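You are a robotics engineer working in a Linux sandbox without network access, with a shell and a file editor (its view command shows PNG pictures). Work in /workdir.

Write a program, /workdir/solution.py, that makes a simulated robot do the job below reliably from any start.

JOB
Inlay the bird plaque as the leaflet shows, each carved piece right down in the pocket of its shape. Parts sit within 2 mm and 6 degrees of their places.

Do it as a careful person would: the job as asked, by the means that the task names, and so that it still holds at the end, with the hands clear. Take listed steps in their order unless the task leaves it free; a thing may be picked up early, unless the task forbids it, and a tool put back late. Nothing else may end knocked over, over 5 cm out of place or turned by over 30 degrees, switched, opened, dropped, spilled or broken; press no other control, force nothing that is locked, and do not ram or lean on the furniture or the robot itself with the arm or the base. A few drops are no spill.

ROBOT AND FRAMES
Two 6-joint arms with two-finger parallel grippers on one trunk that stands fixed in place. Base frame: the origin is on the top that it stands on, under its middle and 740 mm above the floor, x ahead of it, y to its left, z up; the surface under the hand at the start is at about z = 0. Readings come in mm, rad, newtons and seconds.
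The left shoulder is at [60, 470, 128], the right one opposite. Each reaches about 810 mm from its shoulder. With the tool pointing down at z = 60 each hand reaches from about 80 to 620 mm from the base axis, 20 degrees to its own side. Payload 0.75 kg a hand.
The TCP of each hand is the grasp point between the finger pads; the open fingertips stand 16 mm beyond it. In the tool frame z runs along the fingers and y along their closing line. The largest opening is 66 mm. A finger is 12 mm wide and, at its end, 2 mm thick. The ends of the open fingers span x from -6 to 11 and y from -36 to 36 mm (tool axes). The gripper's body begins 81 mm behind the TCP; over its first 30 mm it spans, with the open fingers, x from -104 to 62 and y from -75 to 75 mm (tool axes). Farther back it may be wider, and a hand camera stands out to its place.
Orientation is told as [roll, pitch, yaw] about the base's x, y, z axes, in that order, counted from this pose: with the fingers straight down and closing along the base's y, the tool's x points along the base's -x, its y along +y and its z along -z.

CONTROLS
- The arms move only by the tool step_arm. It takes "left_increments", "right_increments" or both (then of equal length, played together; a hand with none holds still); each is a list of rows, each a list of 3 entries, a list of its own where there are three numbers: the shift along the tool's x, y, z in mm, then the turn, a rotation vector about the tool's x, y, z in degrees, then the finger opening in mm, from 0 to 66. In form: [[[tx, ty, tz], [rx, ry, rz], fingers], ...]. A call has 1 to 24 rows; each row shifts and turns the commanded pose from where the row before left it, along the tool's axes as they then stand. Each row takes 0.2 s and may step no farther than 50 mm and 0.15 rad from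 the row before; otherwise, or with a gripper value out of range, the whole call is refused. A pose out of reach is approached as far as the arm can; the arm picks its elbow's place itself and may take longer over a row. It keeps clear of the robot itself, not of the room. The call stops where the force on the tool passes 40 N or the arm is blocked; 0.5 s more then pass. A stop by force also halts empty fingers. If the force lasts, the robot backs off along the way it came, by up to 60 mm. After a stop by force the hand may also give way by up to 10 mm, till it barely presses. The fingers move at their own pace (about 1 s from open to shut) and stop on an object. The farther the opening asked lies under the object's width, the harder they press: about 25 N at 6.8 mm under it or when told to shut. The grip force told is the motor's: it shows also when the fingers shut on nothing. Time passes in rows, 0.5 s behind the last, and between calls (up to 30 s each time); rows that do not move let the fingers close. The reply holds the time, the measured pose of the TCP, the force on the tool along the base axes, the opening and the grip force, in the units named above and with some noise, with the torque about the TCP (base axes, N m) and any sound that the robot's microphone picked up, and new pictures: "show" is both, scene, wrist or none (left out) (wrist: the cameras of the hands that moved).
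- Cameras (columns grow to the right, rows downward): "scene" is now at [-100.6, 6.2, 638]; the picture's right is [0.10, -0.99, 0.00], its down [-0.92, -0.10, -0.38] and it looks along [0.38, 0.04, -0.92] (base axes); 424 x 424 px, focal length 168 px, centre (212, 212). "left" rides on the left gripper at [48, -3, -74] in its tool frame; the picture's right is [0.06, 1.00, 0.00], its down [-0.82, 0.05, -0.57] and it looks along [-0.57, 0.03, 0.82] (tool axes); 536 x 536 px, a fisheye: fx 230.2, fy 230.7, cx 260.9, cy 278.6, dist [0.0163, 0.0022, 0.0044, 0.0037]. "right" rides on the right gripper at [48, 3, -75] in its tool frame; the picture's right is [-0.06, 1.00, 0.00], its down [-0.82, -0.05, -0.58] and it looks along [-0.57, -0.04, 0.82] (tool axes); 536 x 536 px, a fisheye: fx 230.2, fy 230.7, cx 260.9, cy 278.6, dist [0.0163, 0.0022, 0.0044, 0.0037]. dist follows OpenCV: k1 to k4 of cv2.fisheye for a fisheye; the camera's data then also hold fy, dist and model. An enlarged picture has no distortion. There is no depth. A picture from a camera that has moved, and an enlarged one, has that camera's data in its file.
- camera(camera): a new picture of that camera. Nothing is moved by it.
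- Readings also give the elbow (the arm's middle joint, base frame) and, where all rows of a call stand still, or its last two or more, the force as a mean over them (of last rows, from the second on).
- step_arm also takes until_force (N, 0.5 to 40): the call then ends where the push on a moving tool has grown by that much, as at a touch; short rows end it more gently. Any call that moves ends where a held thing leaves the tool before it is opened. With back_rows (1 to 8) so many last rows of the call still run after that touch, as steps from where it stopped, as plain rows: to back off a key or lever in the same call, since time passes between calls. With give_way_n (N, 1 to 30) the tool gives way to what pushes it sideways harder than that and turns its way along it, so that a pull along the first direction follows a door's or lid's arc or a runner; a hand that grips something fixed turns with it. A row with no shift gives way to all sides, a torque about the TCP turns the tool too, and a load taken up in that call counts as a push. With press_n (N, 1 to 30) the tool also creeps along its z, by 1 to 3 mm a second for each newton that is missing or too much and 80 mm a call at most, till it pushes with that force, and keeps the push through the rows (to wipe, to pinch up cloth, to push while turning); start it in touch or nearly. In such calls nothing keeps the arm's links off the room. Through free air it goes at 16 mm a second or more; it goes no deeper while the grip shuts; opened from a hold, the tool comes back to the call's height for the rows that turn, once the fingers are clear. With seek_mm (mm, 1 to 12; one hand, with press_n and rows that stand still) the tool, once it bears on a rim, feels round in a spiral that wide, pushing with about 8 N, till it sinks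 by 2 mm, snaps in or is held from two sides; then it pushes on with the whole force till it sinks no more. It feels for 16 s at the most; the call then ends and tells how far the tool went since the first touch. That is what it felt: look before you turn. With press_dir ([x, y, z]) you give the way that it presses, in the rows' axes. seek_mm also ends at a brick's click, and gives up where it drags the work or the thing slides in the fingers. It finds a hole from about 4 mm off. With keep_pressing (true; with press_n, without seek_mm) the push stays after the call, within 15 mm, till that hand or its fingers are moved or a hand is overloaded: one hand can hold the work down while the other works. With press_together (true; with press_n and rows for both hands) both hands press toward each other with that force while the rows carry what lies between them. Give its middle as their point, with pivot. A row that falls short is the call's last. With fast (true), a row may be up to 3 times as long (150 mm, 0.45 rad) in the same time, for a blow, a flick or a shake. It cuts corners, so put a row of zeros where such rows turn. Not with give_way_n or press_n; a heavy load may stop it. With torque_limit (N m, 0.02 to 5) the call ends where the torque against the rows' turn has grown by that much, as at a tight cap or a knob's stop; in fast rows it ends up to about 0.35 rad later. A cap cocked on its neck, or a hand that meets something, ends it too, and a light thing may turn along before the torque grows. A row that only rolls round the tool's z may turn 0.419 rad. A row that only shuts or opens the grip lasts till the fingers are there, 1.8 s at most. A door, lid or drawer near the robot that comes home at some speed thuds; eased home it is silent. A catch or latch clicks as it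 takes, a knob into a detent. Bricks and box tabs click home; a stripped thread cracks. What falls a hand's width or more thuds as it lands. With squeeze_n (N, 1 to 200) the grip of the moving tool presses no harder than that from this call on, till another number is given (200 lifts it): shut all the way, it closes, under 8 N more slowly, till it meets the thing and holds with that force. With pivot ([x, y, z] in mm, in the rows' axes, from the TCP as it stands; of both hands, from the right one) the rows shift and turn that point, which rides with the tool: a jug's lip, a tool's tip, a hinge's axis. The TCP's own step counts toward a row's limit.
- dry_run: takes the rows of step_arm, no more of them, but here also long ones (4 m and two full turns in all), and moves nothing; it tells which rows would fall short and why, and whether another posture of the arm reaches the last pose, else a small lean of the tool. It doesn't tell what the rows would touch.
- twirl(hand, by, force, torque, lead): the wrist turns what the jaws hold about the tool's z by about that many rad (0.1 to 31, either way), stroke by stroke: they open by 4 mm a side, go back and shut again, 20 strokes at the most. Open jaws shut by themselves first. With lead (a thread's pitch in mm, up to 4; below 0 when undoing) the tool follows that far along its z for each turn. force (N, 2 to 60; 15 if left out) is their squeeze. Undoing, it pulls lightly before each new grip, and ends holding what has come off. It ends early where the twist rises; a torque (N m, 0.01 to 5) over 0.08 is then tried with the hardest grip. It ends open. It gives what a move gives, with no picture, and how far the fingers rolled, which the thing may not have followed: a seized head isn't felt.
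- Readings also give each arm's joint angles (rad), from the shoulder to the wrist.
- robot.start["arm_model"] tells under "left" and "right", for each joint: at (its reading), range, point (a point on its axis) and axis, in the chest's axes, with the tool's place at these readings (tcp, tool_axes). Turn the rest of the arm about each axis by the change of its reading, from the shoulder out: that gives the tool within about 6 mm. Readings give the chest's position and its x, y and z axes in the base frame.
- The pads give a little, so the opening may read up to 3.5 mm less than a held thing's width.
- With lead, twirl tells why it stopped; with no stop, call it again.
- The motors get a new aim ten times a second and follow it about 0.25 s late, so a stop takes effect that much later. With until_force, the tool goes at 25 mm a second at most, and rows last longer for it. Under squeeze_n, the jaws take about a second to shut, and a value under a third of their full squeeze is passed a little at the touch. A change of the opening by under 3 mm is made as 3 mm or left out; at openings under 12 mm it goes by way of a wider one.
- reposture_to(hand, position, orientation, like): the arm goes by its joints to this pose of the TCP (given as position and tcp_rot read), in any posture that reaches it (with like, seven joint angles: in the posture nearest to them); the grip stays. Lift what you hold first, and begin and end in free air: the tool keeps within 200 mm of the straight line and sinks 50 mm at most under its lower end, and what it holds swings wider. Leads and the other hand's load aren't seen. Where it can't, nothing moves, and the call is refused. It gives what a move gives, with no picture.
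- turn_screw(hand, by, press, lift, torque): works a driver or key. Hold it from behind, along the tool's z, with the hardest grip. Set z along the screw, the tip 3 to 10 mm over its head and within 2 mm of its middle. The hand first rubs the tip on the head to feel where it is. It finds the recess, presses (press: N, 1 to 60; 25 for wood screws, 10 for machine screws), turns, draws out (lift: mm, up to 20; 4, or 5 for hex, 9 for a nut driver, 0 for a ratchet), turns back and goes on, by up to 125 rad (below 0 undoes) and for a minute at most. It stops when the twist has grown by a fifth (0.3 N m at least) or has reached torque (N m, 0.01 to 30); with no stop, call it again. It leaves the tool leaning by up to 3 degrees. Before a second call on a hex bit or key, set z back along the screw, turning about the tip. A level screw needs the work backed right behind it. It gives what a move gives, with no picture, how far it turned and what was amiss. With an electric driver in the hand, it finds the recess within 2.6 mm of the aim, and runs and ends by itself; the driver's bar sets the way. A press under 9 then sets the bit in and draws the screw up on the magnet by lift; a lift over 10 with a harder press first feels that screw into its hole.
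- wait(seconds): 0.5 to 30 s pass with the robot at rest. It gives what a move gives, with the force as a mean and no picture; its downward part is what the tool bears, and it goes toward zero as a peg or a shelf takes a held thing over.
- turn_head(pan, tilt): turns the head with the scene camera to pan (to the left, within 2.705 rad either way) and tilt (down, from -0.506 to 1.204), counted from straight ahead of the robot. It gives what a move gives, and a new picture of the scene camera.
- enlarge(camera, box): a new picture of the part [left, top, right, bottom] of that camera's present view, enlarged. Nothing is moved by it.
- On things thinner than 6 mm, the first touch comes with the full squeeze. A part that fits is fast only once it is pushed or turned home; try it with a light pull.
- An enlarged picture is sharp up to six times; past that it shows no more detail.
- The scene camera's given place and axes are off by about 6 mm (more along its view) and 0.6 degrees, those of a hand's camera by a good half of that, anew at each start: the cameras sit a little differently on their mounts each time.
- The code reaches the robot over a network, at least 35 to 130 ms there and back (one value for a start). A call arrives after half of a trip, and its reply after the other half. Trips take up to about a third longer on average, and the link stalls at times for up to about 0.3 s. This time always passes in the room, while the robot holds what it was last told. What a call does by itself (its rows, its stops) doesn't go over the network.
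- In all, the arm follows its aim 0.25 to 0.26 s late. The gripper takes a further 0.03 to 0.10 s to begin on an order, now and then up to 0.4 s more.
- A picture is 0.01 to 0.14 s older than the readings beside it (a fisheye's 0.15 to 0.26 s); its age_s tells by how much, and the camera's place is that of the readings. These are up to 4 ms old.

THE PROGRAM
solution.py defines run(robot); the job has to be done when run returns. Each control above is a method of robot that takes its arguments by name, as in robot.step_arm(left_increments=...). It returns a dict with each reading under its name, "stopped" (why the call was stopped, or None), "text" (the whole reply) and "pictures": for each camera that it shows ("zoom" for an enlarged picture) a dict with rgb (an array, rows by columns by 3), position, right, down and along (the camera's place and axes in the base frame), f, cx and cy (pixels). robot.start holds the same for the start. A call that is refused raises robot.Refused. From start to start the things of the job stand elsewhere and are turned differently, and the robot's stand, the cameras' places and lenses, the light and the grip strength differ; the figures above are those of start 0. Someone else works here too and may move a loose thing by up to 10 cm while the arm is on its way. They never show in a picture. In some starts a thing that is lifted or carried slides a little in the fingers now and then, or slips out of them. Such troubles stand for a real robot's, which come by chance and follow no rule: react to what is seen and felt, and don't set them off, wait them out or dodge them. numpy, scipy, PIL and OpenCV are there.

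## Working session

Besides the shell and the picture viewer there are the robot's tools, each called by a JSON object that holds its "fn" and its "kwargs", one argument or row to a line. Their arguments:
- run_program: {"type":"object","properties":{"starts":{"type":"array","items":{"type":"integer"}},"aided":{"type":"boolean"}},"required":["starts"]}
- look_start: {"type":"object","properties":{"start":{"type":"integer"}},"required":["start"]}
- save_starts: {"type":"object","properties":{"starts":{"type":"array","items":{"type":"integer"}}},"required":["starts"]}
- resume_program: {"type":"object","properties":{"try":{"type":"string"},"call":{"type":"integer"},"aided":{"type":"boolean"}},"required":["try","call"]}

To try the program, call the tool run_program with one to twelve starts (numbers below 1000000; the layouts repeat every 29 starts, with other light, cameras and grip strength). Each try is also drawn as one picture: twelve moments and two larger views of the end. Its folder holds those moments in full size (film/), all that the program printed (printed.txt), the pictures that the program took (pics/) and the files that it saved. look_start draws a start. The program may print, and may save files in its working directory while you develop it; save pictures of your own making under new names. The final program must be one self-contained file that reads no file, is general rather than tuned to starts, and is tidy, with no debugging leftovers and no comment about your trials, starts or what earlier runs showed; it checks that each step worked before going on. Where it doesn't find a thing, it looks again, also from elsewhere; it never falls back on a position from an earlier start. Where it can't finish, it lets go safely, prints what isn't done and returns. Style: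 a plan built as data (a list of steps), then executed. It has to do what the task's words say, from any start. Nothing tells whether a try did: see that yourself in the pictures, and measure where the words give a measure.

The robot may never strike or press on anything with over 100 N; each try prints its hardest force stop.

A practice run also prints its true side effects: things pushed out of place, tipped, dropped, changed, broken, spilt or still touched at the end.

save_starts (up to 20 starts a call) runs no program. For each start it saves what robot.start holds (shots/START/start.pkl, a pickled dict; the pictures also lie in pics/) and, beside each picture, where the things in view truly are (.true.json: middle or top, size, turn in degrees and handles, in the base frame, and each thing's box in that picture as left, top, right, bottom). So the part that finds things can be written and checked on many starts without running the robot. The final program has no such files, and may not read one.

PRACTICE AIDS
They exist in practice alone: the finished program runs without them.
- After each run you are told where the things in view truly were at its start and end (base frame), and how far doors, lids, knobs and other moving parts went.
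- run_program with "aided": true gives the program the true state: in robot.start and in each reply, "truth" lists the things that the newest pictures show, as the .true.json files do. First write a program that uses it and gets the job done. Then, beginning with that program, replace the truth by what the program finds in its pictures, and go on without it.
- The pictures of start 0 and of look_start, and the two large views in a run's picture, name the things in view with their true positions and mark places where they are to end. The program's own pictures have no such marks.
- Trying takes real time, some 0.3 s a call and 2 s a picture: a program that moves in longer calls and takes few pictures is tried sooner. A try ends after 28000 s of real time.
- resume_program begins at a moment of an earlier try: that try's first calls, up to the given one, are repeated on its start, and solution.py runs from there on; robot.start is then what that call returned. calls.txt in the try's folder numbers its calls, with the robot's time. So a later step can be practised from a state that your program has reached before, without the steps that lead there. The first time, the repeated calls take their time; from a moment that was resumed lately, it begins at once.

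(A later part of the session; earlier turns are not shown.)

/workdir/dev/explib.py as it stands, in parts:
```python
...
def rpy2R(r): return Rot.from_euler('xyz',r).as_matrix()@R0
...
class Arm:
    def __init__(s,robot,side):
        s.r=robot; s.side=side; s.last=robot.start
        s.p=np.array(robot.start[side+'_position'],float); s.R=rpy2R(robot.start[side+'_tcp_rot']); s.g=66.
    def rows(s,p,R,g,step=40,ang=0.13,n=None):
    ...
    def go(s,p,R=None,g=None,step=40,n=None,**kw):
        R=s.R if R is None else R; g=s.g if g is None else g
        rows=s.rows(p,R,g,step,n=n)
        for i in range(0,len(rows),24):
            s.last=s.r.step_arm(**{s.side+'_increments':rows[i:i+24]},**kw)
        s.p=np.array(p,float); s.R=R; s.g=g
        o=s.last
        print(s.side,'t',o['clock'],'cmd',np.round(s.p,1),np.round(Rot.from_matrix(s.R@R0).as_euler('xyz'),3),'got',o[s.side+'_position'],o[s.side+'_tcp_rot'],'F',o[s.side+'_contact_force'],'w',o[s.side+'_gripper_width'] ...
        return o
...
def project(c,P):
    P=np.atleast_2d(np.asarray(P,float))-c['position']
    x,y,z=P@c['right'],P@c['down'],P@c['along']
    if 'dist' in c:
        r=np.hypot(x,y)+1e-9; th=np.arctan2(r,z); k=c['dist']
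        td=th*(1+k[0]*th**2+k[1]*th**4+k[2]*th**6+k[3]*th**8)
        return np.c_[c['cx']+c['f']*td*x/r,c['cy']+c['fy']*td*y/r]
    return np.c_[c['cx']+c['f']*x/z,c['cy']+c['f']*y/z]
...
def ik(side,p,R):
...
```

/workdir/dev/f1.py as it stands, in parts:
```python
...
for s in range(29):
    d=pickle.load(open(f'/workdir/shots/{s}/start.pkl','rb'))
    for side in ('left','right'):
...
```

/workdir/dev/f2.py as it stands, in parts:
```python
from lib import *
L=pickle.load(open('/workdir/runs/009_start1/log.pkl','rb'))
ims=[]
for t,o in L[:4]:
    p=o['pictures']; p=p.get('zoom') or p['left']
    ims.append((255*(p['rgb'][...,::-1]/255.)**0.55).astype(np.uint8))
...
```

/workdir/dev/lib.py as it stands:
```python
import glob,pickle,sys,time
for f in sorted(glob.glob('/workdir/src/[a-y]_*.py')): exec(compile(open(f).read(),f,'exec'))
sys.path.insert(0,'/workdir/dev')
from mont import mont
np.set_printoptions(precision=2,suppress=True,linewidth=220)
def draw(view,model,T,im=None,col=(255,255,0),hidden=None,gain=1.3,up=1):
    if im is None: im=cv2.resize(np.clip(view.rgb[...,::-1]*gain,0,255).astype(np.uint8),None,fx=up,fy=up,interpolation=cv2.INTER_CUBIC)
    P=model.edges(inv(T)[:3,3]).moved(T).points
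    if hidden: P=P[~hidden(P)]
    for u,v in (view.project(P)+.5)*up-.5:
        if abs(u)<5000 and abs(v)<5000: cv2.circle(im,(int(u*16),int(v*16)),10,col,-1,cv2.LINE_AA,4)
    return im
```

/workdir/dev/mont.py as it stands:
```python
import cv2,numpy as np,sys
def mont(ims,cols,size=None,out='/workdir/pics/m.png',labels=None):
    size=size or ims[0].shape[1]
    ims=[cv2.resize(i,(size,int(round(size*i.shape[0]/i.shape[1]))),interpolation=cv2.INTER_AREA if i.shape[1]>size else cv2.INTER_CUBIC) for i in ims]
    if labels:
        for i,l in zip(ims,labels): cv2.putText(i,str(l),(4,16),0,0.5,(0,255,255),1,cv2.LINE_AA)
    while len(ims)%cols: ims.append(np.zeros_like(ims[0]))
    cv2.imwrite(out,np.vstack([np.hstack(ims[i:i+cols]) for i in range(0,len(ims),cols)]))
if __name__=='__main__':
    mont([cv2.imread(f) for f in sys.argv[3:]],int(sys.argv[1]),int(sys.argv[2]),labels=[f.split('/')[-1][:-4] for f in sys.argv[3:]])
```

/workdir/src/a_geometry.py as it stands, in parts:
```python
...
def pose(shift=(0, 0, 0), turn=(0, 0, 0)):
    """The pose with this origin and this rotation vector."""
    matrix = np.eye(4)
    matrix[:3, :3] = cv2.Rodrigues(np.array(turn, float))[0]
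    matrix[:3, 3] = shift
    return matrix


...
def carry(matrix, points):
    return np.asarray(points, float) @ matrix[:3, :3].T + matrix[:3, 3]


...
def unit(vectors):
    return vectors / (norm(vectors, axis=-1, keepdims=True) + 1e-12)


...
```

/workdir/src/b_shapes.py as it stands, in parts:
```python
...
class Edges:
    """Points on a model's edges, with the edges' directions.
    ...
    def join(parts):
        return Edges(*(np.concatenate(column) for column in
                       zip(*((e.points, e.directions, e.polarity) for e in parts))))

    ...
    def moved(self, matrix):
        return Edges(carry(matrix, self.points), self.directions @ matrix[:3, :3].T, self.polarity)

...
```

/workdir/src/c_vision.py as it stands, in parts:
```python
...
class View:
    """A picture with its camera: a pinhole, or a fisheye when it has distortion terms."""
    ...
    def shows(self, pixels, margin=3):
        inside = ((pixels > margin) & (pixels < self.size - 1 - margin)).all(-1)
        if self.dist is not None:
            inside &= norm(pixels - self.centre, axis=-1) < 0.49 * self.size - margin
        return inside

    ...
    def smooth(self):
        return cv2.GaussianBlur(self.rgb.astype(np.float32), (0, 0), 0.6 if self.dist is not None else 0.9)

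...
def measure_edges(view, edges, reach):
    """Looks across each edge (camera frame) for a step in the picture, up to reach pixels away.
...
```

View /workdir/pics/m.png

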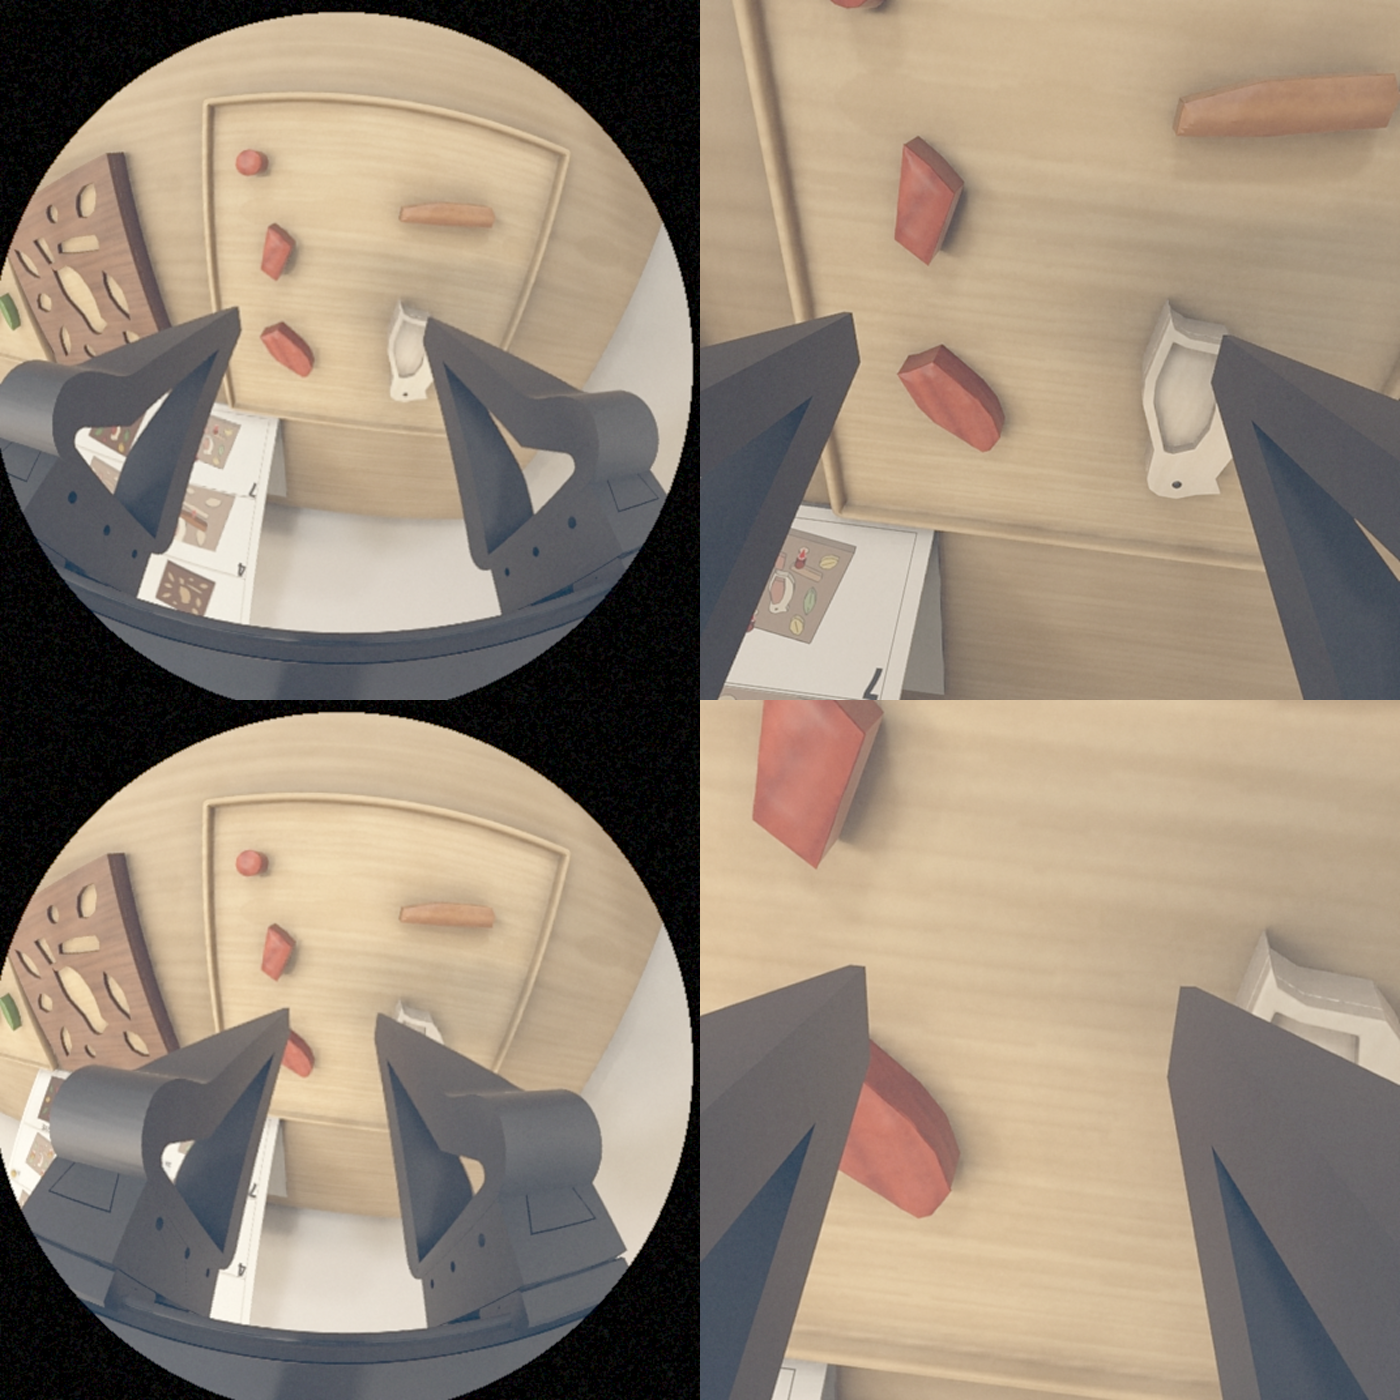

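```bash
cd /workdir/dev && cat > f3.py <<'E'
from lib import *
import explib
from scipy.optimize import least_squares
from scipy.sparse import lil_matrix
def toolpose(o,s):
    T=pose(o[s+'_position']); T[:3,:3]=explib.rpy2R(o[s+'_tcp_rot']); return T
data=[] # (mount id, view, M, opening)
for s in range(29):
    d=pickle.load(open(f'/workdir/shots/{s}/start.pkl','rb'))
    for k,side in enumerate(('left','right')):
        v=View(d['pictures'][side]); data.append((2*s+k,v,inv(toolpose(d,side))@v.pose,66.))
L=pickle.load(open('/workdir/runs/009_start1/log.pkl','rb'))
for i in range(4):
    o=L[2*i][1]; side=('left','right')[i//2]; v=View(L[2*i+1][1]['pictures']['zoom']); print(o[side+'_gripper_width'])
    data.append((2+i//2,v,inv(toolpose(o,side))@v.pose,o[side+'_gripper_width']))
def poly(p):
    xa,za,xb,zb,xd,xe,ye,y0,t=p
    return np.array([(xe,ye,-10),(xa,t,za),(xa,0,za),(xb,0,zb),(xd,0,-30)])+[0,y0,0]
def edges(p,w):
    P=poly(p)+[0,w/2,0]; parts=[]
    for sg in (1,-1):
        for a,b,n in zip(P[:-1],P[1:],(20,2,10,24)):
            a=a*[1,sg,1]; b=b*[1,sg,1]; u=(np.arange(n)+1)/(n+1)
            parts.append(Edges(a+np.outer(u,b-a),np.tile(unit(b-a),(n,1)),np.full(n,-sg)))
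    return Edges.join(parts)
p=np.array([5.4,17.6,-4,18.1,-14,13,14,0,2]); N=58; X=np.zeros((N,6))
for it,reach in enumerate([12,12,7,4,2.5,2]):
    ms=[]
    for m,v,M,w in data:
        T=inv(M@pose(X[m,:3],X[m,3:]*DEG)); e=edges(p,w).moved(T); assert v.shows(v.project(e.points)).sum()>10
        keep=v.shows(v.project(e.points)); e2,n,t,wt=measure_edges(v,e,reach*(1 if v.dist is not None else 2.5)); ms.append((keep,n,t,wt))
    def res(z):
        p=z[:9]; X=z[9:].reshape(-1,6); R=[]; E={}
        for (m,v,M,w),(keep,n,t,wt) in zip(data,ms):
            if w not in E: E[w]=edges(p,w).points
            R.append(((v.project(carry(inv(M@pose(X[m,:3],X[m,3:]*DEG)),E[w][keep]))-t)*n).sum(1)*wt)
        return np.concatenate(R+[(X/[2,2,2.5,.25,.25,.25]).ravel()*.3,(p-[5.4,17.6,-4,18.1,-14,13,14,0,2])*.1])
    z0=np.r_[p,X.ravel()]; S=lil_matrix((len(res(z0)),len(z0)),dtype=int); S[:,:9]=1; r0=0
    for (m,*_),k in zip(data,ms): S[r0:r0+k[0].sum(),9+6*m:15+6*m]=1; r0+=k[0].sum()
    for i in range(6*N): S[r0+i,9+i]=1
    r=least_squares(res,z0,jac_sparsity=S,loss='soft_l1',f_scale=max(reach/6,.4),max_nfev=25,x_scale='jac'); p=r.x[:9]; X=r.x[9:].reshape(-1,6)
    print(p,np.median(np.abs(r.fun[:r0])),X.mean(0),X.std(0))
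print(X[:8]); print('left',X[::2].mean(0),'right',X[1::2].mean(0))
ims=[]
for m,v,M,w in data[-4:]+data[:2]:
    class F: edges=staticmethod(lambda eye:edges(p,w))
    ims.append(draw(v,F,inv(M@pose(X[m,:3],X[m,3:]*DEG))))
mont(ims,3,536)
E
time python3 f3.py
```

```text
66.1
30.1
66.1
30.1
[  3.78  29.    -5.31  27.23 -17.23  14.15  12.84   0.51   3.17] 0.45111181890065677 [ 0.13 -3.63 10.2   0.    0.05 -0.02] [2.91 2.16 3.86 1.36 1.83 0.93]
[  6.62  20.24  -3.19  19.62 -11.08  14.58   8.44   0.7    1.98] 0.19743964996370036 [ 0.57 -0.51  1.41 -0.2  -0.17  0.07] [3.28 3.24 4.8  1.88 1.45 1.41]
[  7.27  18.81  -2.81  18.77 -10.99  14.45   9.42   0.74   1.59] 0.12390004630172662 [ 0.24 -0.17  0.29 -0.17  0.    0.08] [3.37 2.91 4.94 1.47 1.37 1.45]
[  7.35  18.5   -2.74  18.57 -10.84  14.41   9.45   0.58   1.6 ] 0.10243292653013744 [ 0.16 -0.12  0.56 -0.13  0.04  0.08] [3.3  2.89 4.89 1.38 1.29 1.44]
[  7.48  17.91  -2.52  17.97 -10.5   14.31   9.68   0.34   1.68] 0.09495808997338342 [ 0.17 -0.04  0.73 -0.12  0.02  0.09] [3.14 2.81 4.84 1.28 1.23 1.43]
[  7.59  17.59  -2.39  17.65 -10.28  14.25   9.92   0.21   1.7 ] 0.09125017208203287 [ 0.17 -0.04  0.77 -0.13  0.02  0.09] [3.   2.81 4.78 1.26 1.15 1.39]
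[[  4.72 -13.69   6.14  -9.08  -2.24   6.97]
 [ -0.64  -0.44  -0.41   0.58   0.84  -0.33]
 [  2.73  -0.4   -2.2    0.57   0.1   -0.19]
 [ -2.06   2.38   1.12   0.17   0.73   0.14]
 [  2.21   1.55   4.16  -0.22   0.18  -0.15]
 [  0.58  -1.89  -3.49   0.04   0.39   0.3 ]
 [  0.45  -1.64  -1.09   0.39  -0.45   0.07]
 [  1.92   3.61   2.5   -0.44   0.38   0.4 ]]
left [ 1.01 -0.33  0.27 -0.15 -0.37  0.1 ] right [-0.66  0.26  1.26 -0.1   0.41  0.08]
real	0m10.815s
user	0m10.628s
sys	0m0.332s
```

View /workdir/pics/m.png

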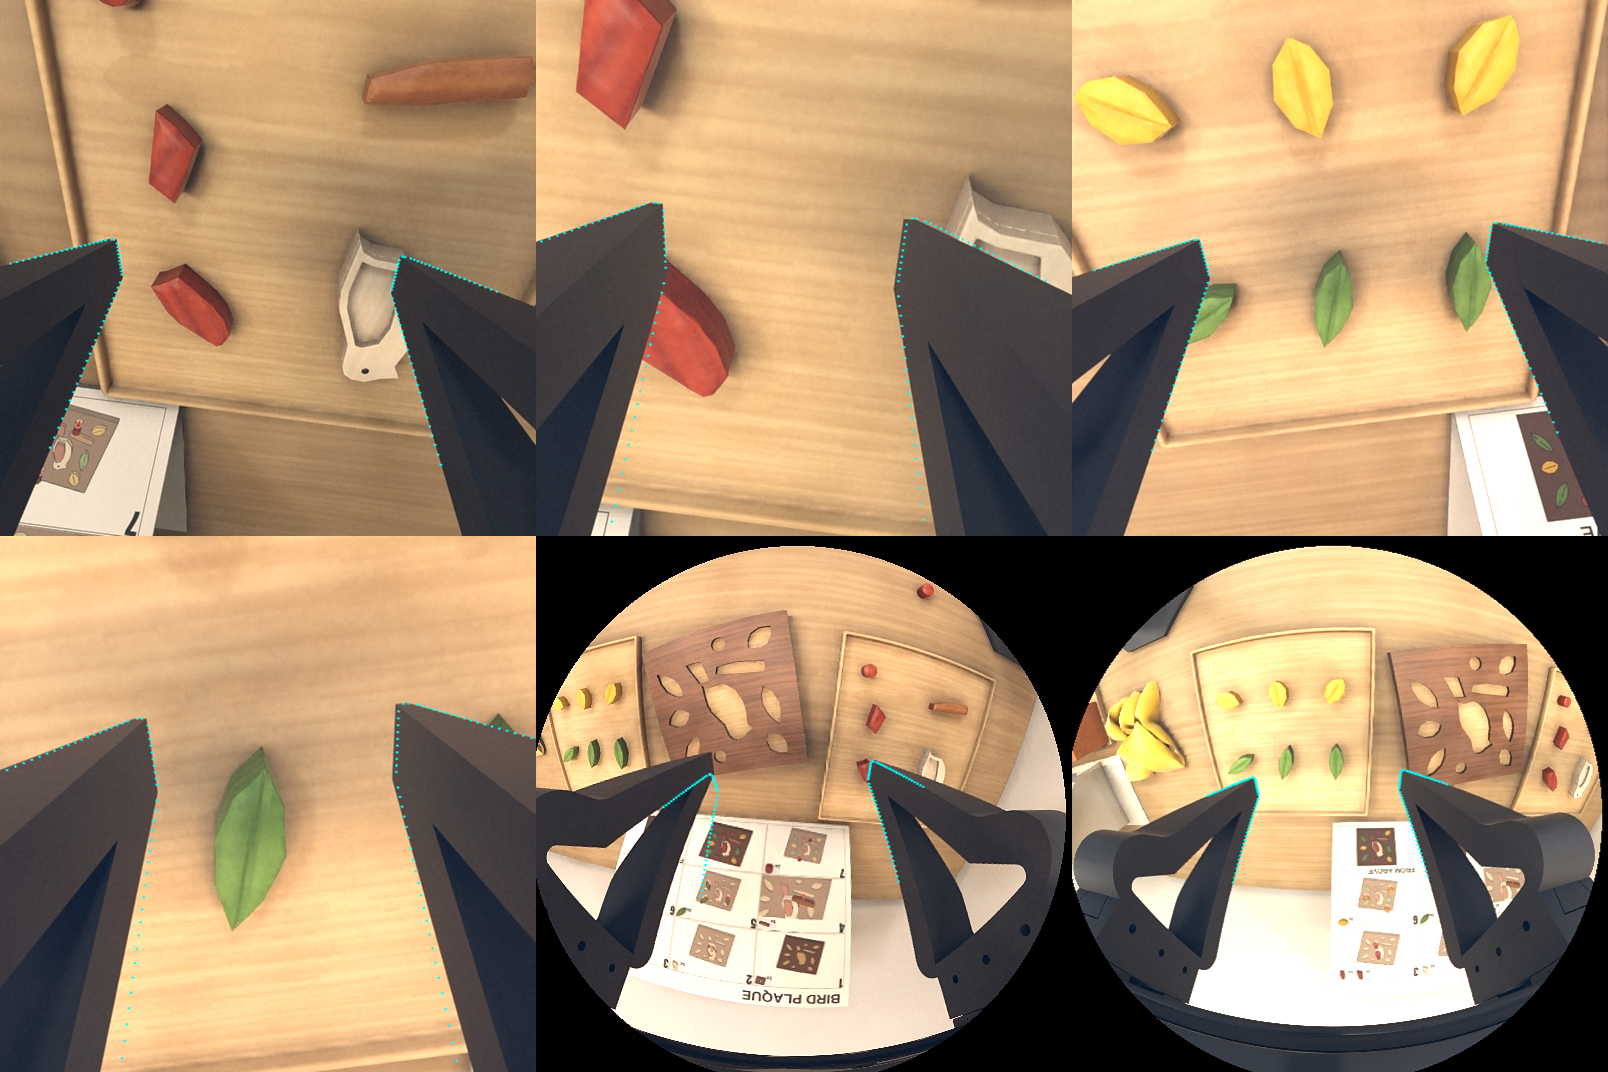

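```bash
cd /workdir/dev && python3 - <<'E'
s=open('f3.py').read()
a=s.index("p=np.array([5.4"); b=s.index("ims=[]")
s=s[:a]+'''p=np.array([7.3,17,-2.6,17,-10.3,14.3,9.9,0,1.8]); P0=p.copy(); N=58; X=np.zeros((N,6))
import itertools
grid=np.array(list(itertools.product(np.arange(-7,7.1,1),np.arange(-7,7.1,1),np.arange(-8,8.1,2))))
for m,v,M,w in data[:58]:
    e=edges(p,w).moved(inv(M)); px=v.project(e.points); t=unit(v.project(e.points+.05*e.directions)-px); n=np.c_[t[:,1],-t[:,0]]*e.polarity[:,None]
    I=np.log(v.smooth[...,0]+10); q=v.project(e.points[None]-(grid@M[:3,:3])[:,None])
    g=lambda q:I[np.round(q[...,1]).astype(int),np.round(q[...,0]).astype(int)]
    sc=np.clip(g(q+2*n)-g(q-2*n),0,.4).mean(1); X[m,:3]=grid[sc.argmax()]
for it,reach in enumerate([4,4,3,2.5,2,2]):
    ms=[]
    for m,v,M,w in data:
        T=inv(M@pose(X[m,:3],X[m,3:]*DEG)); e=edges(p,w).moved(T)
        keep=v.shows(v.project(e.points)); e2,n,t,wt=measure_edges(v,e,reach*(1 if v.dist is not None else 3)); ms.append((keep,n,t,wt))
    def r1(i,p,x):
        m,v,M,w=data[i]; keep,n,t,wt=ms[i]
        return ((v.project(carry(inv(M@pose(x[:3],x[3:]*DEG)),edges(p,w).points[keep]))-t)*n).sum(1)
    for k in range(3):
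        H=np.diag(np.r_[np.full(9,.01),np.tile(1/np.square([2,2,2.5,.25,.25,.25]),N)]); g=H@np.r_[p-P0,X.ravel()]; med=[]
        for i,(m,*_) in enumerate(data):
            r=r1(i,p,X[m]); J=np.column_stack([(r1(i,p+1e-3*d[:9],X[m]+1e-3*d[9:])-r)/1e-3 for d in np.eye(15)]); sc=max(reach/5,.4)
            W=ms[i][3]/(1+(r/sc)**2)/(4*sc**2); idx=np.r_[:9,9+6*m:15+6*m]; H[np.ix_(idx,idx)]+=J.T@(J*W[:,None]); g[idx]+=J.T@(W*r); med.append(np.median(abs(r)))
        d=-np.linalg.solve(H,g); p=p+d[:9]; X=X+d[9:].reshape(-1,6)
    print(p,np.median(med).round(2),np.max(med).round(2),X.mean(0),X.std(0))
print(np.round(med[-4:],2)); print(X[:8]); print('left',X[::2].mean(0),'right',X[1::2].mean(0), abs(X).max(0))
'''+s[b:]
open('f3.py','w').write(s)
E
time python3 f3.py
```

```text
66.1
30.1
66.1
30.1
[ 8.57 15.34 -1.15 14.51 -8.57 16.06  4.99 -0.01  2.19] 1.36 6.16 [-1.12  0.01  0.03  0.   -0.03  0.02] [2.53 1.9  2.73 0.05 0.09 0.14]
[ 8.6  15.3  -0.94 14.54 -8.48 16.1   4.84 -0.05  2.28] 1.1 6.26 [-1.07  0.01  0.01  0.   -0.03  0.01] [2.42 1.78 2.71 0.06 0.09 0.14]
[ 8.76 15.08 -0.7  14.68 -8.22 16.06  5.23 -0.11  2.12] 0.91 4.63 [-1.05  0.01  0.02  0.   -0.03 -0.  ] [2.31 1.79 2.74 0.07 0.11 0.16]
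[ 8.94 14.85 -0.57 14.63 -8.07 15.96  5.76 -0.17  1.95] 0.84 2.82 [-1.05  0.01  0.02  0.   -0.03 -0.  ] [2.31 1.81 2.71 0.08 0.12 0.16]
[ 9.12 14.52 -0.43 14.41 -7.9  15.71  6.81 -0.27  1.81] 0.81 2.35 [-1.04  0.    0.03  0.   -0.04 -0.  ] [2.29 1.81 2.73 0.09 0.14 0.18]
[ 9.27 14.2  -0.28 14.1  -7.71 15.55  7.46 -0.37  1.79] 0.84 2.3 [-1.05  0.01  0.02  0.   -0.03 -0.01] [2.28 1.82 2.73 0.09 0.14 0.17]
[2.13 2.3  1.64 2.07]
[[-4.85  3.11  0.29 -0.14 -0.11 -0.03]
 [ 0.19 -0.87 -2.56  0.15  0.32 -0.24]
 [ 2.72  1.87 -2.29  0.04 -0.02 -0.04]
 [-2.25 -0.55 -0.23  0.12  0.23  0.17]
 [-2.94  3.75 -0.41 -0.08 -0.09 -0.04]
 [ 2.25  2.15 -5.84 -0.02  0.09  0.03]
 [ 1.9  -3.06  4.31  0.11  0.12  0.05]
 [-5.2   0.97 -1.5  -0.06 -0.16 -0.18]]
left [-0.89 -0.02  0.01  0.02 -0.09 -0.08] right [-1.22  0.04  0.03 -0.01  0.02  0.05] [5.68 3.75 6.59 0.23 0.37 0.54]
real	0m5.345s
user	0m5.260s
sys	0m0.288s
```

```bash
cd /workdir/dev && sed -i 's/e.points\[None\]-(grid@M\[:3,:3\])\[:,None\]/e.points[None]-grid[:,None]/' f3.py && time python3 f3.py
```

```text
66.1
30.1
66.1
30.1
[ 8.64 16.07 -1.28 16.08 -9.03 14.69 10.32  0.12  1.64] 0.15 2.48 [ 0.1  -0.01  0.1   0.01  0.   -0.  ] [1.99 2.32 3.97 0.1  0.14 0.19]
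[ 8.56 16.27 -1.42 16.36 -9.22 14.69 10.22  0.23  1.56] 0.14 2.75 [ 0.1   0.02  0.03  0.01  0.   -0.  ] [2.   2.32 4.   0.1  0.13 0.2 ]
[ 8.5  16.45 -1.51 16.54 -9.33 14.68 10.18  0.29  1.57] 0.13 2.75 [ 0.1   0.01  0.05  0.01 -0.   -0.  ] [1.97 2.31 4.04 0.13 0.17 0.22]
[ 8.46 16.53 -1.55 16.61 -9.39 14.69 10.12  0.31  1.58] 0.12 2.74 [ 0.11  0.01  0.05  0.01 -0.   -0.  ] [1.95 2.3  4.07 0.15 0.19 0.24]
[ 8.44 16.58 -1.58 16.66 -9.42 14.71 10.03  0.33  1.59] 0.11 2.49 [ 0.11  0.01  0.05  0.01 -0.01 -0.  ] [1.92 2.28 4.08 0.17 0.23 0.25]
[ 8.44 16.57 -1.58 16.65 -9.42 14.72  9.98  0.33  1.59] 0.11 2.46 [ 0.11  0.02  0.03  0.01 -0.01 -0.  ] [1.92 2.28 4.09 0.17 0.23 0.25]
[0.12 2.46 0.11 1.41]
[[ 1.97  4.51  7.28 -0.43  0.04  0.14]
 [ 0.31 -1.12 -1.98  0.18  0.31 -0.29]
 [ 2.61 -0.72 -3.87  0.36  0.15 -0.19]
 [-1.78  2.09 -0.37  0.03  0.51  0.07]
 [ 2.35  1.76  2.55 -0.07  0.13 -0.13]
 [ 0.93 -1.94 -5.03  0.05  0.16  0.24]
 [ 0.07 -2.02 -2.66  0.18 -0.21  0.06]
 [ 2.15  3.94  0.92 -0.21  0.22  0.35]]
left [ 0.55 -0.22 -0.22  0.04 -0.1  -0.13] right [-0.32  0.26  0.28 -0.02  0.09  0.13] [ 4.35  6.31 11.64  0.45  0.51  0.57]
real	0m5.524s
user	0m5.283s
sys	0m0.370s
```

```bash
cd /workdir/dev && cat > a2.py <<'E'
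from lib import *
import explib
L=pickle.load(open('/workdir/runs/008_start0/log.pkl','rb'))
for i,(t,o) in enumerate(L):
    if i>70 and i<122: continue
    p,R=o['cmd']; Rr=explib.rpy2R(o['left_tcp_rot']); qc=explib.ik('left',p,R)[0]; q=explib.ik('left',o['left_position'],Rr)[0]
    if i==0: q0=q; p0=p
    print(i,t,'t%.1f'%o['clock'],'c',(p-p0).round(1),'r',(o['left_position']-p0).round(1),'q',((q-q0)*1000).round(1),'e',((q-qc)*1000).round(0))
print(L[5][1]['text'])
E
python3 a2.py | sed 's/  */ /g'
```

```text
0 down t4.0 c [0. 0. 0.] r [ 1.6 -2.4 4.9] q [0. 0. 0. 0. 0. 0.] e [ -1. -2. -13. -2. 7. 9.]
1 still t4.8 c [0. 0. 0.] r [ 1.6 -2.5 4.7] q [ 0.1 0.5 -0.1 0. -0.4 -0.1] e [ -1. -2. -13. -2. 6. 9.]
2 wait t8.3 c [0. 0. 0.] r [ 1. -2. 3.5] q [ 0.7 1. 3.4 0.2 -2.1 -0.8] e [ -0. -2. -10. -2. 4. 8.]
3 ax0 t9.1 c [1. 0. 0.] r [ 1. -1.9 3.4] q [ 0.6 0.8 4. 0.2 -2.5 -0.7] e [ 1. -3. -7. -2. 3. 6.]
4 ax0 t9.8 c [2. 0. 0.] r [ 0.8 -1.7 3.3] q [ 1.2 1.1 3.8 1.3 -1. -1.7] e [ 4. -5. -4. -1. 3. 4.]
5 ax0 t10.7 c [3. 0. 0.] r [ 1. -1.3 2.4] q [ 0.4 3.7 2.6 1.2 1.2 -0.8] e [ 5. -4. -2. -1. 4. 3.]
6 ax0 t11.4 c [4. 0. 0.] r [ 1.4 -0.5 1.8] q [-1.5 4.7 3.2 0.5 2.4 -2.6] e [ 5. -4. 1. -2. 4. -1.]
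7 ax0 t12.2 c [5. 0. 0.] r [ 1.7 -0.1 1.3] q [-2.6 7. 1.2 0.3 5.7 -1.5] e [ 5. -4. 2. -2. 7. -2.]
8 ax0 t13.0 c [6. 0. 0.] r [3.1 0.7 1. ] q [-6. 7.5 1.4 0.3 5. 1.9] e [ 4. -5. 5. -2. 5. -0.]
9 ax0 t13.7 c [7. 0. 0.] r [3.5 0. 0.7] q [-6. 10.4 -2.4 0.3 5.9 1.9] e [ 6. -4. 4. -2. 5. -2.]
10 ax0 t14.5 c [8. 0. 0.] r [4.9 0. 1.2] q [-8.5 12.2 -7.2 0.3 8.9 4.4] e [ 5. -4. 2. -2. 6. -1.]
11 ax0 t15.2 c [7. 0. 0.] r [ 5. -0.1 1.2] q [-8.6 12.6 -7.9 0.3 9.2 4.5] e [ 3. -2. -2. -2. 8. 1.]
12 ax0 t16.0 c [6. 0. 0.] r [ 5.1 -0.3 1.2] q [-8.6 13.3 -9.1 0.3 9.6 4.4] e [ 1. 1. -6. -2. 10. 2.]
13 ax0 t16.7 c [5. 0. 0.] r [ 5.3 -0.8 1.3] q [-8.3 12.6 -8.2 0.5 5.9 4.1] e [-0. 2. -8. -2. 7. 4.]
14 ax0 t17.5 c [4. 0. 0.] r [ 5.4 -0.9 1.2] q [-8.4 13.2 -8.8 0.5 5.9 4.2] e [ -2. 4. -11. -2. 8. 6.]
15 ax0 t18.2 c [3. 0. 0.] r [ 5.4 -1. 1.1] q [-8.3 13.6 -9.1 0.5 5.8 4.1] e [ -4. 6. -14. -2. 9. 8.]
16 ax0 t19.0 c [2. 0. 0.] r [ 5.3 -1. 1. ] q [-8.1 13.5 -8.7 0.5 5.5 3.9] e [ -6. 8. -16. -2. 10. 9.]
17 ax0 t19.8 c [1. 0. 0.] r [ 4.3 -1.5 0.7] q [-5.7 13.6 -7.7 0.5 4.4 3.6] e [ -5. 9. -18. -2. 10. 11.]
18 ax0 t20.5 c [0. 0. 0.] r [ 3.1 -1.1 -0.7] q [-3.5 13.2 -2.1 1.6 0.9 1. ] e [ -5. 11. -15. -1. 7. 10.]
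19 ax0 t21.3 c [-1. 0. 0.] r [ 2. -0.4 -1.9] q [-2.4 11.8 4.5 1.2 -2.9 1. ] e [ -5. 11. -11. -1. 5. 12.]
20 ax0 t22.0 c [-2. 0. 0.] r [ 0.7 -0.8 -2.5] q [ 0.8 12.6 5.4 2.3 -2.9 -2.6] e [ -4. 13. -13. 0. 6. 10.]
21 ax0 t22.8 c [-3. 0. 0.] r [ 0.5 -0.8 -2.5] q [ 0.5 12.9 4.8 0.5 -1.6 -1.6] e [ -6. 15. -17. -2. 8. 13.]
22 ax0 t23.5 c [-4. 0. 0.] r [-0.6 -1.2 -2.3] q [ 2.9 12. 5.7 0.5 -1.5 -4.1] e [ -6. 16. -18. -2. 9. 12.]
23 ax0 t24.3 c [-5. 0. 0.] r [-2.1 -0.4 -4. ] q [ 4.9 12.2 11.3 0.8 -3. -7.2] e [ -6. 18. -15. -1. 9. 11.]
24 ax0 t25.0 c [-6. 0. 0.] r [-3.4 -0.2 -5.4] q [ 7.3 11.9 16.9 1.3 -7.4 -9.7] e [ -5. 19. -12. -1. 6. 10.]
25 ax0 t25.8 c [-7. 0. 0.] r [-4. -0.4 -5.2] q [ 8.6 11.2 17.3 1.3 -7.1 -11.1] e [ -6. 20. -15. -1. 7. 11.]
26 ax0 t26.5 c [-8. 0. 0.] r [-5.3 -1. -5.3] q [ 11.7 10.9 18.2 1.3 -7.7 -14.1] e [ -4. 21. -16. -1. 7. 10.]
27 ax0 t27.3 c [-7. 0. 0.] r [-5.4 -0.9 -5.3] q [ 11.8 10.4 19. 1.3 -8. -14.2] e [ -2. 19. -13. -1. 6. 8.]
28 ax0 t28.0 c [-6. 0. 0.] r [-5.4 -0.9 -5.2] q [ 11.8 10.3 18.8 1.3 -7.7 -14.2] e [ -1. 18. -11. -1. 5. 6.]
29 ax0 t28.8 c [-5. 0. 0.] r [-5.4 -0.9 -5.2] q [ 11.8 10.3 18.8 1.3 -7.7 -14.2] e [ 1. 16. -8. -1. 4. 4.]
30 ax0 t29.5 c [-4. 0. 0.] r [-5.3 -0.8 -5.1] q [ 11.5 10.1 18.9 1.3 -7.5 -13.9] e [ 3. 14. -5. -1. 3. 3.]
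31 ax0 t30.3 c [-3. 0. 0.] r [-4.2 -0.1 -4.9] q [ 8.7 9.7 18.8 1.3 -7.1 -13.1] e [ 2. 12. -3. -1. 3. 1.]
32 ax0 t31.1 c [-2. 0. 0.] r [-4.1 -0.2 -4.8] q [ 8.6 10. 17.9 1.3 -6.5 -13. ] e [ 4. 11. -1. -1. 2. -0.]
33 ax0 t31.8 c [-1. 0. 0.] r [-4. 0.7 -4.7] q [ 7.1 9.3 18.7 0.6 -3.9 -11.3] e [ 4. 8. 3. -2. 4. -0.]
34 ax0 t32.6 c [0. 0. 0.] r [-3.2 0.7 -4.5] q [ 5.7 10.4 16.3 0.6 -2.5 -9.8] e [ 4. 8. 3. -2. 4. -1.]
35 ax1 t33.3 c [0. 1. 0.] r [-2.7 1. -4.4] q [ 4.4 10.2 16.1 0.6 -2.2 -8.6] e [ 4. 10. -2. -2. 6. -1.]
36 ax1 t34.1 c [0. 2. 0.] r [-1.9 1.5 -4.5] q [ 2. 9.2 18.2 -0.4 -4.9 -5.7] e [ 3. 12. -4. -3. 5. 1.]
37 ax1 t34.9 c [0. 3. 0.] r [-1.7 1.2 -4.4] q [ 2.4 9. 18.1 0.8 -6.6 -6.7] e [ 5. 15. -9. -1. 5. -1.]
38 ax1 t35.7 c [0. 4. 0.] r [-0.8 1.5 -4.3] q [ 0.4 9.6 16.9 0.9 -5.9 -4.7] e [ 4. 18. -14. -1. 8. -0.]
39 ax1 t36.4 c [0. 5. 0.] r [-0.8 1.7 -4.5] q [ 0.2 9.3 18.1 0.9 -6.8 -4.5] e [ 5. 20. -18. -1. 9. -1.]
40 ax1 t37.2 c [0. 6. 0.] r [-0.8 3.9 -6. ] q [-2.3 7.5 26.5 0.7 -9.8 -1.9] e [ 3. 21. -14. -2. 7. 0.]
41 ax1 t37.9 c [0. 7. 0.] r [-0.8 4. -6. ] q [ -2.4 7.2 26.9 0.7 -10. -1.8] e [ 4. 24. -18. -2. 9. -1.]
42 ax1 t38.7 c [0. 8. 0.] r [-1.6 5.2 -6.1] q [ -2.3 2.8 34.7 0.7 -13.3 -1.9] e [ 6. 22. -14. -2. 7. -2.]
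43 ax1 t39.4 c [0. 7. 0.] r [-1.6 5.3 -5.9] q [ -2.4 2.3 34.8 0.7 -12.9 -1.8] e [ 4. 19. -10. -2. 6. -1.]
44 ax1 t40.2 c [0. 6. 0.] r [-1.6 5.5 -5.8] q [ -2.6 1.6 35.6 0.7 -13. -1.6] e [ 3. 15. -5. -2. 4. 1.]
45 ax1 t41.0 c [0. 5. 0.] r [-1.6 5.5 -5.6] q [ -2.6 1.3 35.3 0.7 -12.4 -1.6] e [ 2. 12. -1. -2. 3. 2.]
46 ax1 t41.7 c [0. 4. 0.] r [-1.6 5.7 -5.7] q [ -2.4 2. 34.5 1.8 -10.7 -2.2] e [ 1. 10. 3. -0. 3. 2.]
47 ax1 t42.5 c [0. 3. 0.] r [-1.3 5.1 -4.2] q [-2.7 1.1 30.6 0.7 -7.5 -1.5] e [-1. 7. 4. -2. 4. 4.]
48 ax1 t43.2 c [0. 2. 0.] r [-0.7 3.9 -2.8] q [-2.2 1.9 24.3 1.4 -4.8 -2.3] e [-1. 5. 2. -1. 5. 4.]
49 ax1 t44.0 c [0. 1. 0.] r [-0.3 3.4 -2. ] q [-2.6 2.4 20.6 0.9 -2.4 -0.7] e [-3. 3. 3. -1. 6. 7.]
50 ax1 t44.8 c [0. 0. 0.] r [ 0.2 2.7 -0.6] q [-2.4 1.6 16.8 1.6 -0.6 -2.1] e [-4. -1. 4. -1. 6. 7.]
51 ax1 t45.6 c [ 0. -1. 0.] r [ 0.7 2.8 -0.5] q [-1.9 2.2 15.6 5.5 0.2 -2. ] e [-4. -3. 7. 3. 5. 8.]
52 ax1 t46.3 c [ 0. -2. 0.] r [1.1 0.6 1.3] q [-0.6 3.3 7.3 4.5 2.1 -3. ] e [-4. -5. 3. 2. 5. 8.]
53 ax1 t47.1 c [ 0. -3. 0.] r [ 1.2 -0.2 0.8] q [ 0.1 6.2 4.2 4.5 2.2 -3.7] e [-4. -4. 5. 2. 3. 9.]
54 ax1 t47.8 c [ 0. -4. 0.] r [ 0.5 -1.8 1.3] q [ 3.9 8.2 -0.9 6.3 4.3 -8.1] e [-2. -5. 4. 4. 3. 5.]
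55 ax1 t48.6 c [ 0. -5. 0.] r [ 1. -2.2 0.6] q [ 2.7 11.7 -4.1 4.5 5.2 -6.2] e [-4. -5. 6. 2. 2. 8.]
56 ax1 t49.3 c [ 0. -6. 0.] r [ 1.2 -2.7 1. ] q [ 2.9 12.9 -7.6 4.5 7.4 -6.4] e [-5. -6. 7. 2. 3. 9.]
57 ax1 t50.1 c [ 0. -7. 0.] r [ 1.1 -4.5 0.4] q [ 5. 18.4 -14.7 4.5 9. -8.5] e [-4. -3. 4. 2. 3. 8.]
58 ax1 t50.8 c [ 0. -8. 0.] r [ 0.2 -5.1 0.6] q [ 7.3 18.4 -15.4 4.5 9.7 -10.8] e [-3. -6. 8. 2. 1. 7.]
59 ax1 t51.6 c [ 0. -7. 0.] r [ 0.5 -5.6 0.9] q [ 7.3 19.9 -19. 4.5 11.8 -10.8] e [-2. -2. 0. 2. 5. 6.]
60 ax1 t52.3 c [ 0. -6. 0.] r [ 0.8 -6. 1.2] q [ 7.5 19.4 -19.2 5.2 9.7 -11.2] e [-0. 0. -5. 3. 5. 4.]
61 ax1 t53.1 c [ 0. -5. 0.] r [ 0.9 -6.2 1.1] q [ 7.8 18.5 -17.3 5.9 6. -11.8] e [ 1. 2. -8. 4. 3. 3.]
62 ax1 t53.8 c [ 0. -4. 0.] r [ 0.7 -5.8 0.2] q [ 7.4 19.8 -16.4 5.2 6.5 -11.2] e [ 2. 6. -11. 3. 6. 2.]
63 ax1 t54.6 c [ 0. -3. 0.] r [ 0.1 -5.2 -1.3] q [ 8.3 20.1 -11.5 6.3 3. -12.5] e [ 4. 9. -11. 4. 4. -0.]
64 ax1 t55.4 c [ 0. -2. 0.] r [-0.3 -3.9 -2.5] q [ 7.6 19.6 -6.4 6.1 2. -11.7] e [ 4. 12. -10. 4. 5. -0.]
65 ax1 t56.1 c [ 0. -1. 0.] r [-0.6 -3.4 -3.1] q [ 7.3 20.2 -5.2 5.4 3. -11.1] e [ 5. 15. -14. 3. 8. -1.]
66 ax1 t56.9 c [0. 0. 0.] r [-1. -2.8 -4.8] q [ 7.3 20. 1.2 5.4 -3.2 -11.2] e [ 6. 17. -12. 3. 3. -2.]
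67 ax2 t57.6 c [0. 0. 1.] r [-1.1 -2.4 -4.8] q [ 6.6 19.9 1.3 4.1 -1.3 -10. ] e [ 5. 19. -10. 2. 2. -1.]
68 ax2 t58.4 c [0. 0. 2.] r [-1.3 -1.8 -4.5] q [ 6.7 18.7 2.3 5.2 0.6 -10.5] e [ 6. 19. -8. 3. 2. -2.]
69 ax2 t59.1 c [0. 0. 3.] r [-1.6 -1.4 -4.1] q [ 6.9 18. 2. 5.4 3.8 -10.8] e [ 6. 19. -7. 3. 2. -2.]
70 ax2 t59.9 c [0. 0. 4.] r [-1.9 -1. -4. ] q [ 7.5 17.4 2.7 6.5 5.4 -11.7] e [ 6. 20. -4. 4. 1. -3.]
122 yaw t99.2 c [0. 0. 0.] r [-0.7 -0.9 -2.2] q [ 3.2 8.2 11.6 1.6 -7.8 3.3] e [ 2. 6. -2. -1. -1. 12.]
123 jump t100.0 c [17.6 4. 3.9] r [16.3 7.6 2.8] q [-36.8 9.1 -7.7 2.8 12.3 30.8] e [-2. -8. 17. 1. -5. 3.]
124 dither t102.1 c [17.6 4. 3.9] r [18. 5.1 5.2] q [-36.4 14.9 -25.9 4. 22.7 24. ] e [-1. -2. -1. 2. 6. -3.]
125 jump t102.8 c [33.9 -2.1 1.8] r [30.3 -1. 2.6] q [-50.6 60.1 -92.8 4.6 48.9 42.1] e [ 6. -6. 8. 2. 5. -6.]
126 dither t105.0 c [33.9 -2.1 1.8] r [32.1 -2.2 2.2] q [-53.2 65.1 -99.9 2.3 47.6 49.4] e [ 3. -1. 1. 0. 4. 1.]
127 jump t105.8 c [29.7 -2.7 -6.7] r [33.3 -4.1 -1.2] q [-53. 68.2 -93.2 2.5 25.7 48.1] e [ -4. -1. -17. 0. 10. 7.]
128 dither t107.9 c [29.7 -2.7 -6.7] r [30.3 -2. -5.8] q [-49.9 68.9 -78.2 3.5 20.2 39.7] e [-1. -1. -2. 1. 4. -1.]
129 jump t108.7 c [47.6 1.7 -6.4] r [45.4 2.5 -6.2] q [ -80.6 85.8 -105.8 3.5 30.9 65.4] e [ 3. -6. 9. 1. -2. -11.]
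130 dither t110.8 c [47.6 1.7 -6.4] r [47.7 1.1 -5.9] q [ -83. 90.9 -115.6 2.8 31.2 70.1] e [ 1. -1. -1. 0. -2. -6.]
clock: 10.7
left_position: [301.0, 68.7, 67.4]
left_tcp_rot: [-0.002, 0.0, -0.007]
left_contact_force: [-0.7, 1.6, -0.7]
left_torque: [-0.06, -0.03, 0.04]
left_gripper_width: 20.0
left_grip_force: 0.0
left_joint angles: [1.03, 0.459, 0.0, 1.464, 0.002, 1.218, 1.021]
left_elbow: [155.9, 309.9, 370.9]
right_position: [328.8, -297.4, 198.4]
right_tcp_rot: [0.002, 0.009, -0.003]
right_contact_force: [0.7, 0.8, 0.5]
right_torque: [-0.01, 0.01, -0.03]
right_gripper_width: 66.0
right_grip_force: 0.0
right_joint angles: [0.567, -0.12, 0.0, 1.808, 0.007, 1.463, 0.569]
right_elbow: [78.9, -458.0, 433.0]
left joints allow a turn about the tool's z of: [4.014, -1.92]
chest position: [0.0, 0.0, 127.9]
chest axes: [[1.0, 0.0, 0.0], [0.0, 1.0, 0.0], [0.0, 0.0, 1.0]]
head pan, tilt: [0.103, 1.178]
```

```bash
cd /workdir && df -h . | tail -1; ls runs/009_start1 runs/009_start1/pics | head -50; head -20 runs/009_start1/calls.txt; python3 - <<'E'
import json,glob
for s in range(29):
    T={}
    for f in glob.glob(f'shots/{s}/pics/*.true.json'):
        for t in json.load(open(f))['things']: T[(t['name'],tuple(t['centre']))]=t
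    g=lambda n:[(t['centre'][:2],t['yaw']) for k,t in T.items() if k[0]==n]
    print(s,g('walnut plaque'),g('leaflet'),g('berry'),[(k[0],k[1][:2]) for k in T if not any(w in k[0] for w in ('leaf','bird','berry','branch','plaque'))])
E
```

```text
/dev/vda        252G  2.0G   80G   3% /
runs/009_start1:
calls.txt
film
film.png
log.pkl
pics
printed.txt
solution.py

runs/009_start1/pics:
000_left.json
000_left.png
000_right.json
000_right.png
000_scene.json
000_scene.png
004_left.json
004_left.png
005_zoom.json
005_zoom.png
008_left.json
008_left.png
009_zoom.json
009_zoom.png
011_right.json
011_right.png
012_zoom.json
012_zoom.png
014_right.json
014_right.png
016_zoom.json
016_zoom.png
020_right.json
020_right.png
021_zoom.json
021_zoom.png
023_right.json
023_right.png
024_zoom.json
024_zoom.png
1 1.6 s step_arm
2 3.0 s step_arm
3 3.8 s step_arm
4 4.7 s step_arm
5 4.8 s enlarge
6 6.0 s step_arm
7 7.0 s step_arm
8 7.1 s enlarge
9 7.9 s step_arm
10 8.9 s step_arm
11 9.0 s enlarge
12 10.2 s step_arm
13 11.2 s step_arm
14 11.2 s enlarge
15 13.2 s step_arm
16 16.6 s step_arm
17 17.6 s step_arm
18 17.7 s enlarge
19 19.4 s step_arm
20 20.4 s step_arm
0 [([318.0, 22.0], -77.0)] [([612.0, 25.0], -90.0)] [([119.0, 283.0], -159.0), ([260.0, 215.0], -90.0)] []
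1 [([359.0, 4.0], -80.0)] [([600.0, 20.0], -90.0)] [([84.0, 250.0], -85.0), ([260.0, 215.0], -90.0)] []
2 [([351.0, 16.0], -74.0)] [([600.0, 20.0], -90.0)] [([160.0, 355.0], 99.0), ([260.0, 215.0], -90.0)] []
3 [([350.0, 6.0], 86.0)] [([609.0, 37.0], -90.0)] [([127.0, 275.0], -151.0), ([260.0, 215.0], -90.0)] []
4 [([361.0, -4.0], -94.0)] [([615.0, 48.0], -89.0)] [([138.0, 303.0], -37.0), ([260.0, 215.0], -90.0)] []
5 [([363.0, 9.0], -83.0)] [([616.0, 43.0], -89.0)] [([251.0, 257.0], -61.0), ([260.0, 215.0], -90.0)] []
6 [([313.0, 35.0], -82.0)] [([606.0, 27.0], -91.0)] [([188.0, 335.0], 67.0), ([260.0, 215.0], -90.0)] []
7 [([364.0, 37.0], -91.0)] [([615.0, 59.0], -88.0)] [([221.0, 325.0], -103.0), ([258.0, 218.0], -89.0)] []
8 [([347.0, 35.0], 173.0)] [([617.0, 32.0], -91.0)] [([227.0, 351.0], 4.0), ([260.0, 215.0], -90.0)] []
9 [([361.0, 44.0], -91.0)] [([612.0, -8.0], -90.0)] [([197.0, 276.0], -160.0), ([260.0, 215.0], -90.0)] []
10 [([295.0, 16.0], 23.0)] [([607.0, 29.0], -91.0)] [([237.0, 352.0], 146.0), ([260.0, 215.0], -90.0)] []
11 [([281.0, 27.0], -95.0)] [([612.0, 13.0], -93.0)] [([161.0, 271.0], -16.0), ([260.0, 215.0], -90.0)] []
12 [([348.0, 20.0], -86.0)] [([607.0, 28.0], -91.0)] [([225.0, 327.0], -112.0), ([260.0, 215.0], -90.0)] []
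13 [([353.0, 20.0], -169.0)] [([607.0, 13.0], -92.0)] [([257.0, 289.0], -105.0), ([260.0, 215.0], -90.0)] []
14 [([350.0, 32.0], -81.0)] [([620.0, -8.0], -91.0)] [([243.0, 372.0], 41.0), ([260.0, 215.0], -90.0)] []
15 [([342.0, 24.0], -20.0)] [([612.0, 68.0], -92.0)] [([156.0, 253.0], -19.0), ([260.0, 215.0], -90.0)] []
16 [([350.0, 14.0], -84.0)] [([612.0, -15.0], -89.0)] [([157.0, 258.0], 99.0), ([260.0, 215.0], -90.0)] []
17 [([328.0, 16.0], 177.0)] [([609.0, 22.0], -92.0)] [([235.0, 309.0], 150.0), ([260.0, 215.0], -90.0)] []
18 [([320.0, 11.0], -82.0)] [([613.0, 20.0], -90.0)] [([166.0, 258.0], -23.0), ([260.0, 215.0], -90.0)] []
19 [([330.0, 74.0], 16.0)] [([620.0, 45.0], -89.0)] [([254.0, 331.0], 38.0), ([260.0, 265.0], -90.0)] []
20 [([334.0, 25.0], -77.0)] [([610.0, 25.0], -93.0)] [([145.0, 263.0], 70.0), ([260.0, 215.0], -90.0)] []
21 [([293.0, 30.0], -107.0)] [([616.0, 26.0], -90.0)] [([225.0, 382.0], -90.0), ([260.0, 215.0], -90.0)] []
22 [([263.0, 29.0], -168.0)] [([610.0, 75.0], -92.0)] [([119.0, 252.0], 137.0), ([260.0, 215.0], -90.0)] []
23 [([258.0, 36.0], -82.0)] [([610.0, 0.0], -92.0)] [([240.0, 364.0], 68.0), ([260.0, 215.0], -90.0)] []
24 [([359.0, 13.0], -14.0)] [([614.0, 13.0], -91.0)] [([235.0, 366.0], -179.0), ([260.0, 215.0], -90.0)] []
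25 [([346.0, 9.0], -177.0)] [([616.0, 0.0], -91.0)] [([236.0, 349.0], 87.0), ([260.0, 215.0], -90.0)] []
26 [([342.0, 22.0], -105.0)] [([609.0, 27.0], -91.0)] [([163.0, 293.0], 69.0), ([260.0, 215.0], -90.0)] []
27 [([365.0, 65.0], -99.0)] [([607.0, 85.0], -90.0)] [([233.0, 364.0], 12.0), ([260.0, 265.0], -90.0)] []
28 [([343.0, 24.0], -95.0)] [([618.0, 17.0], -91.0)] [([225.0, 380.0], -144.0), ([260.0, 215.0], -90.0)] []
```

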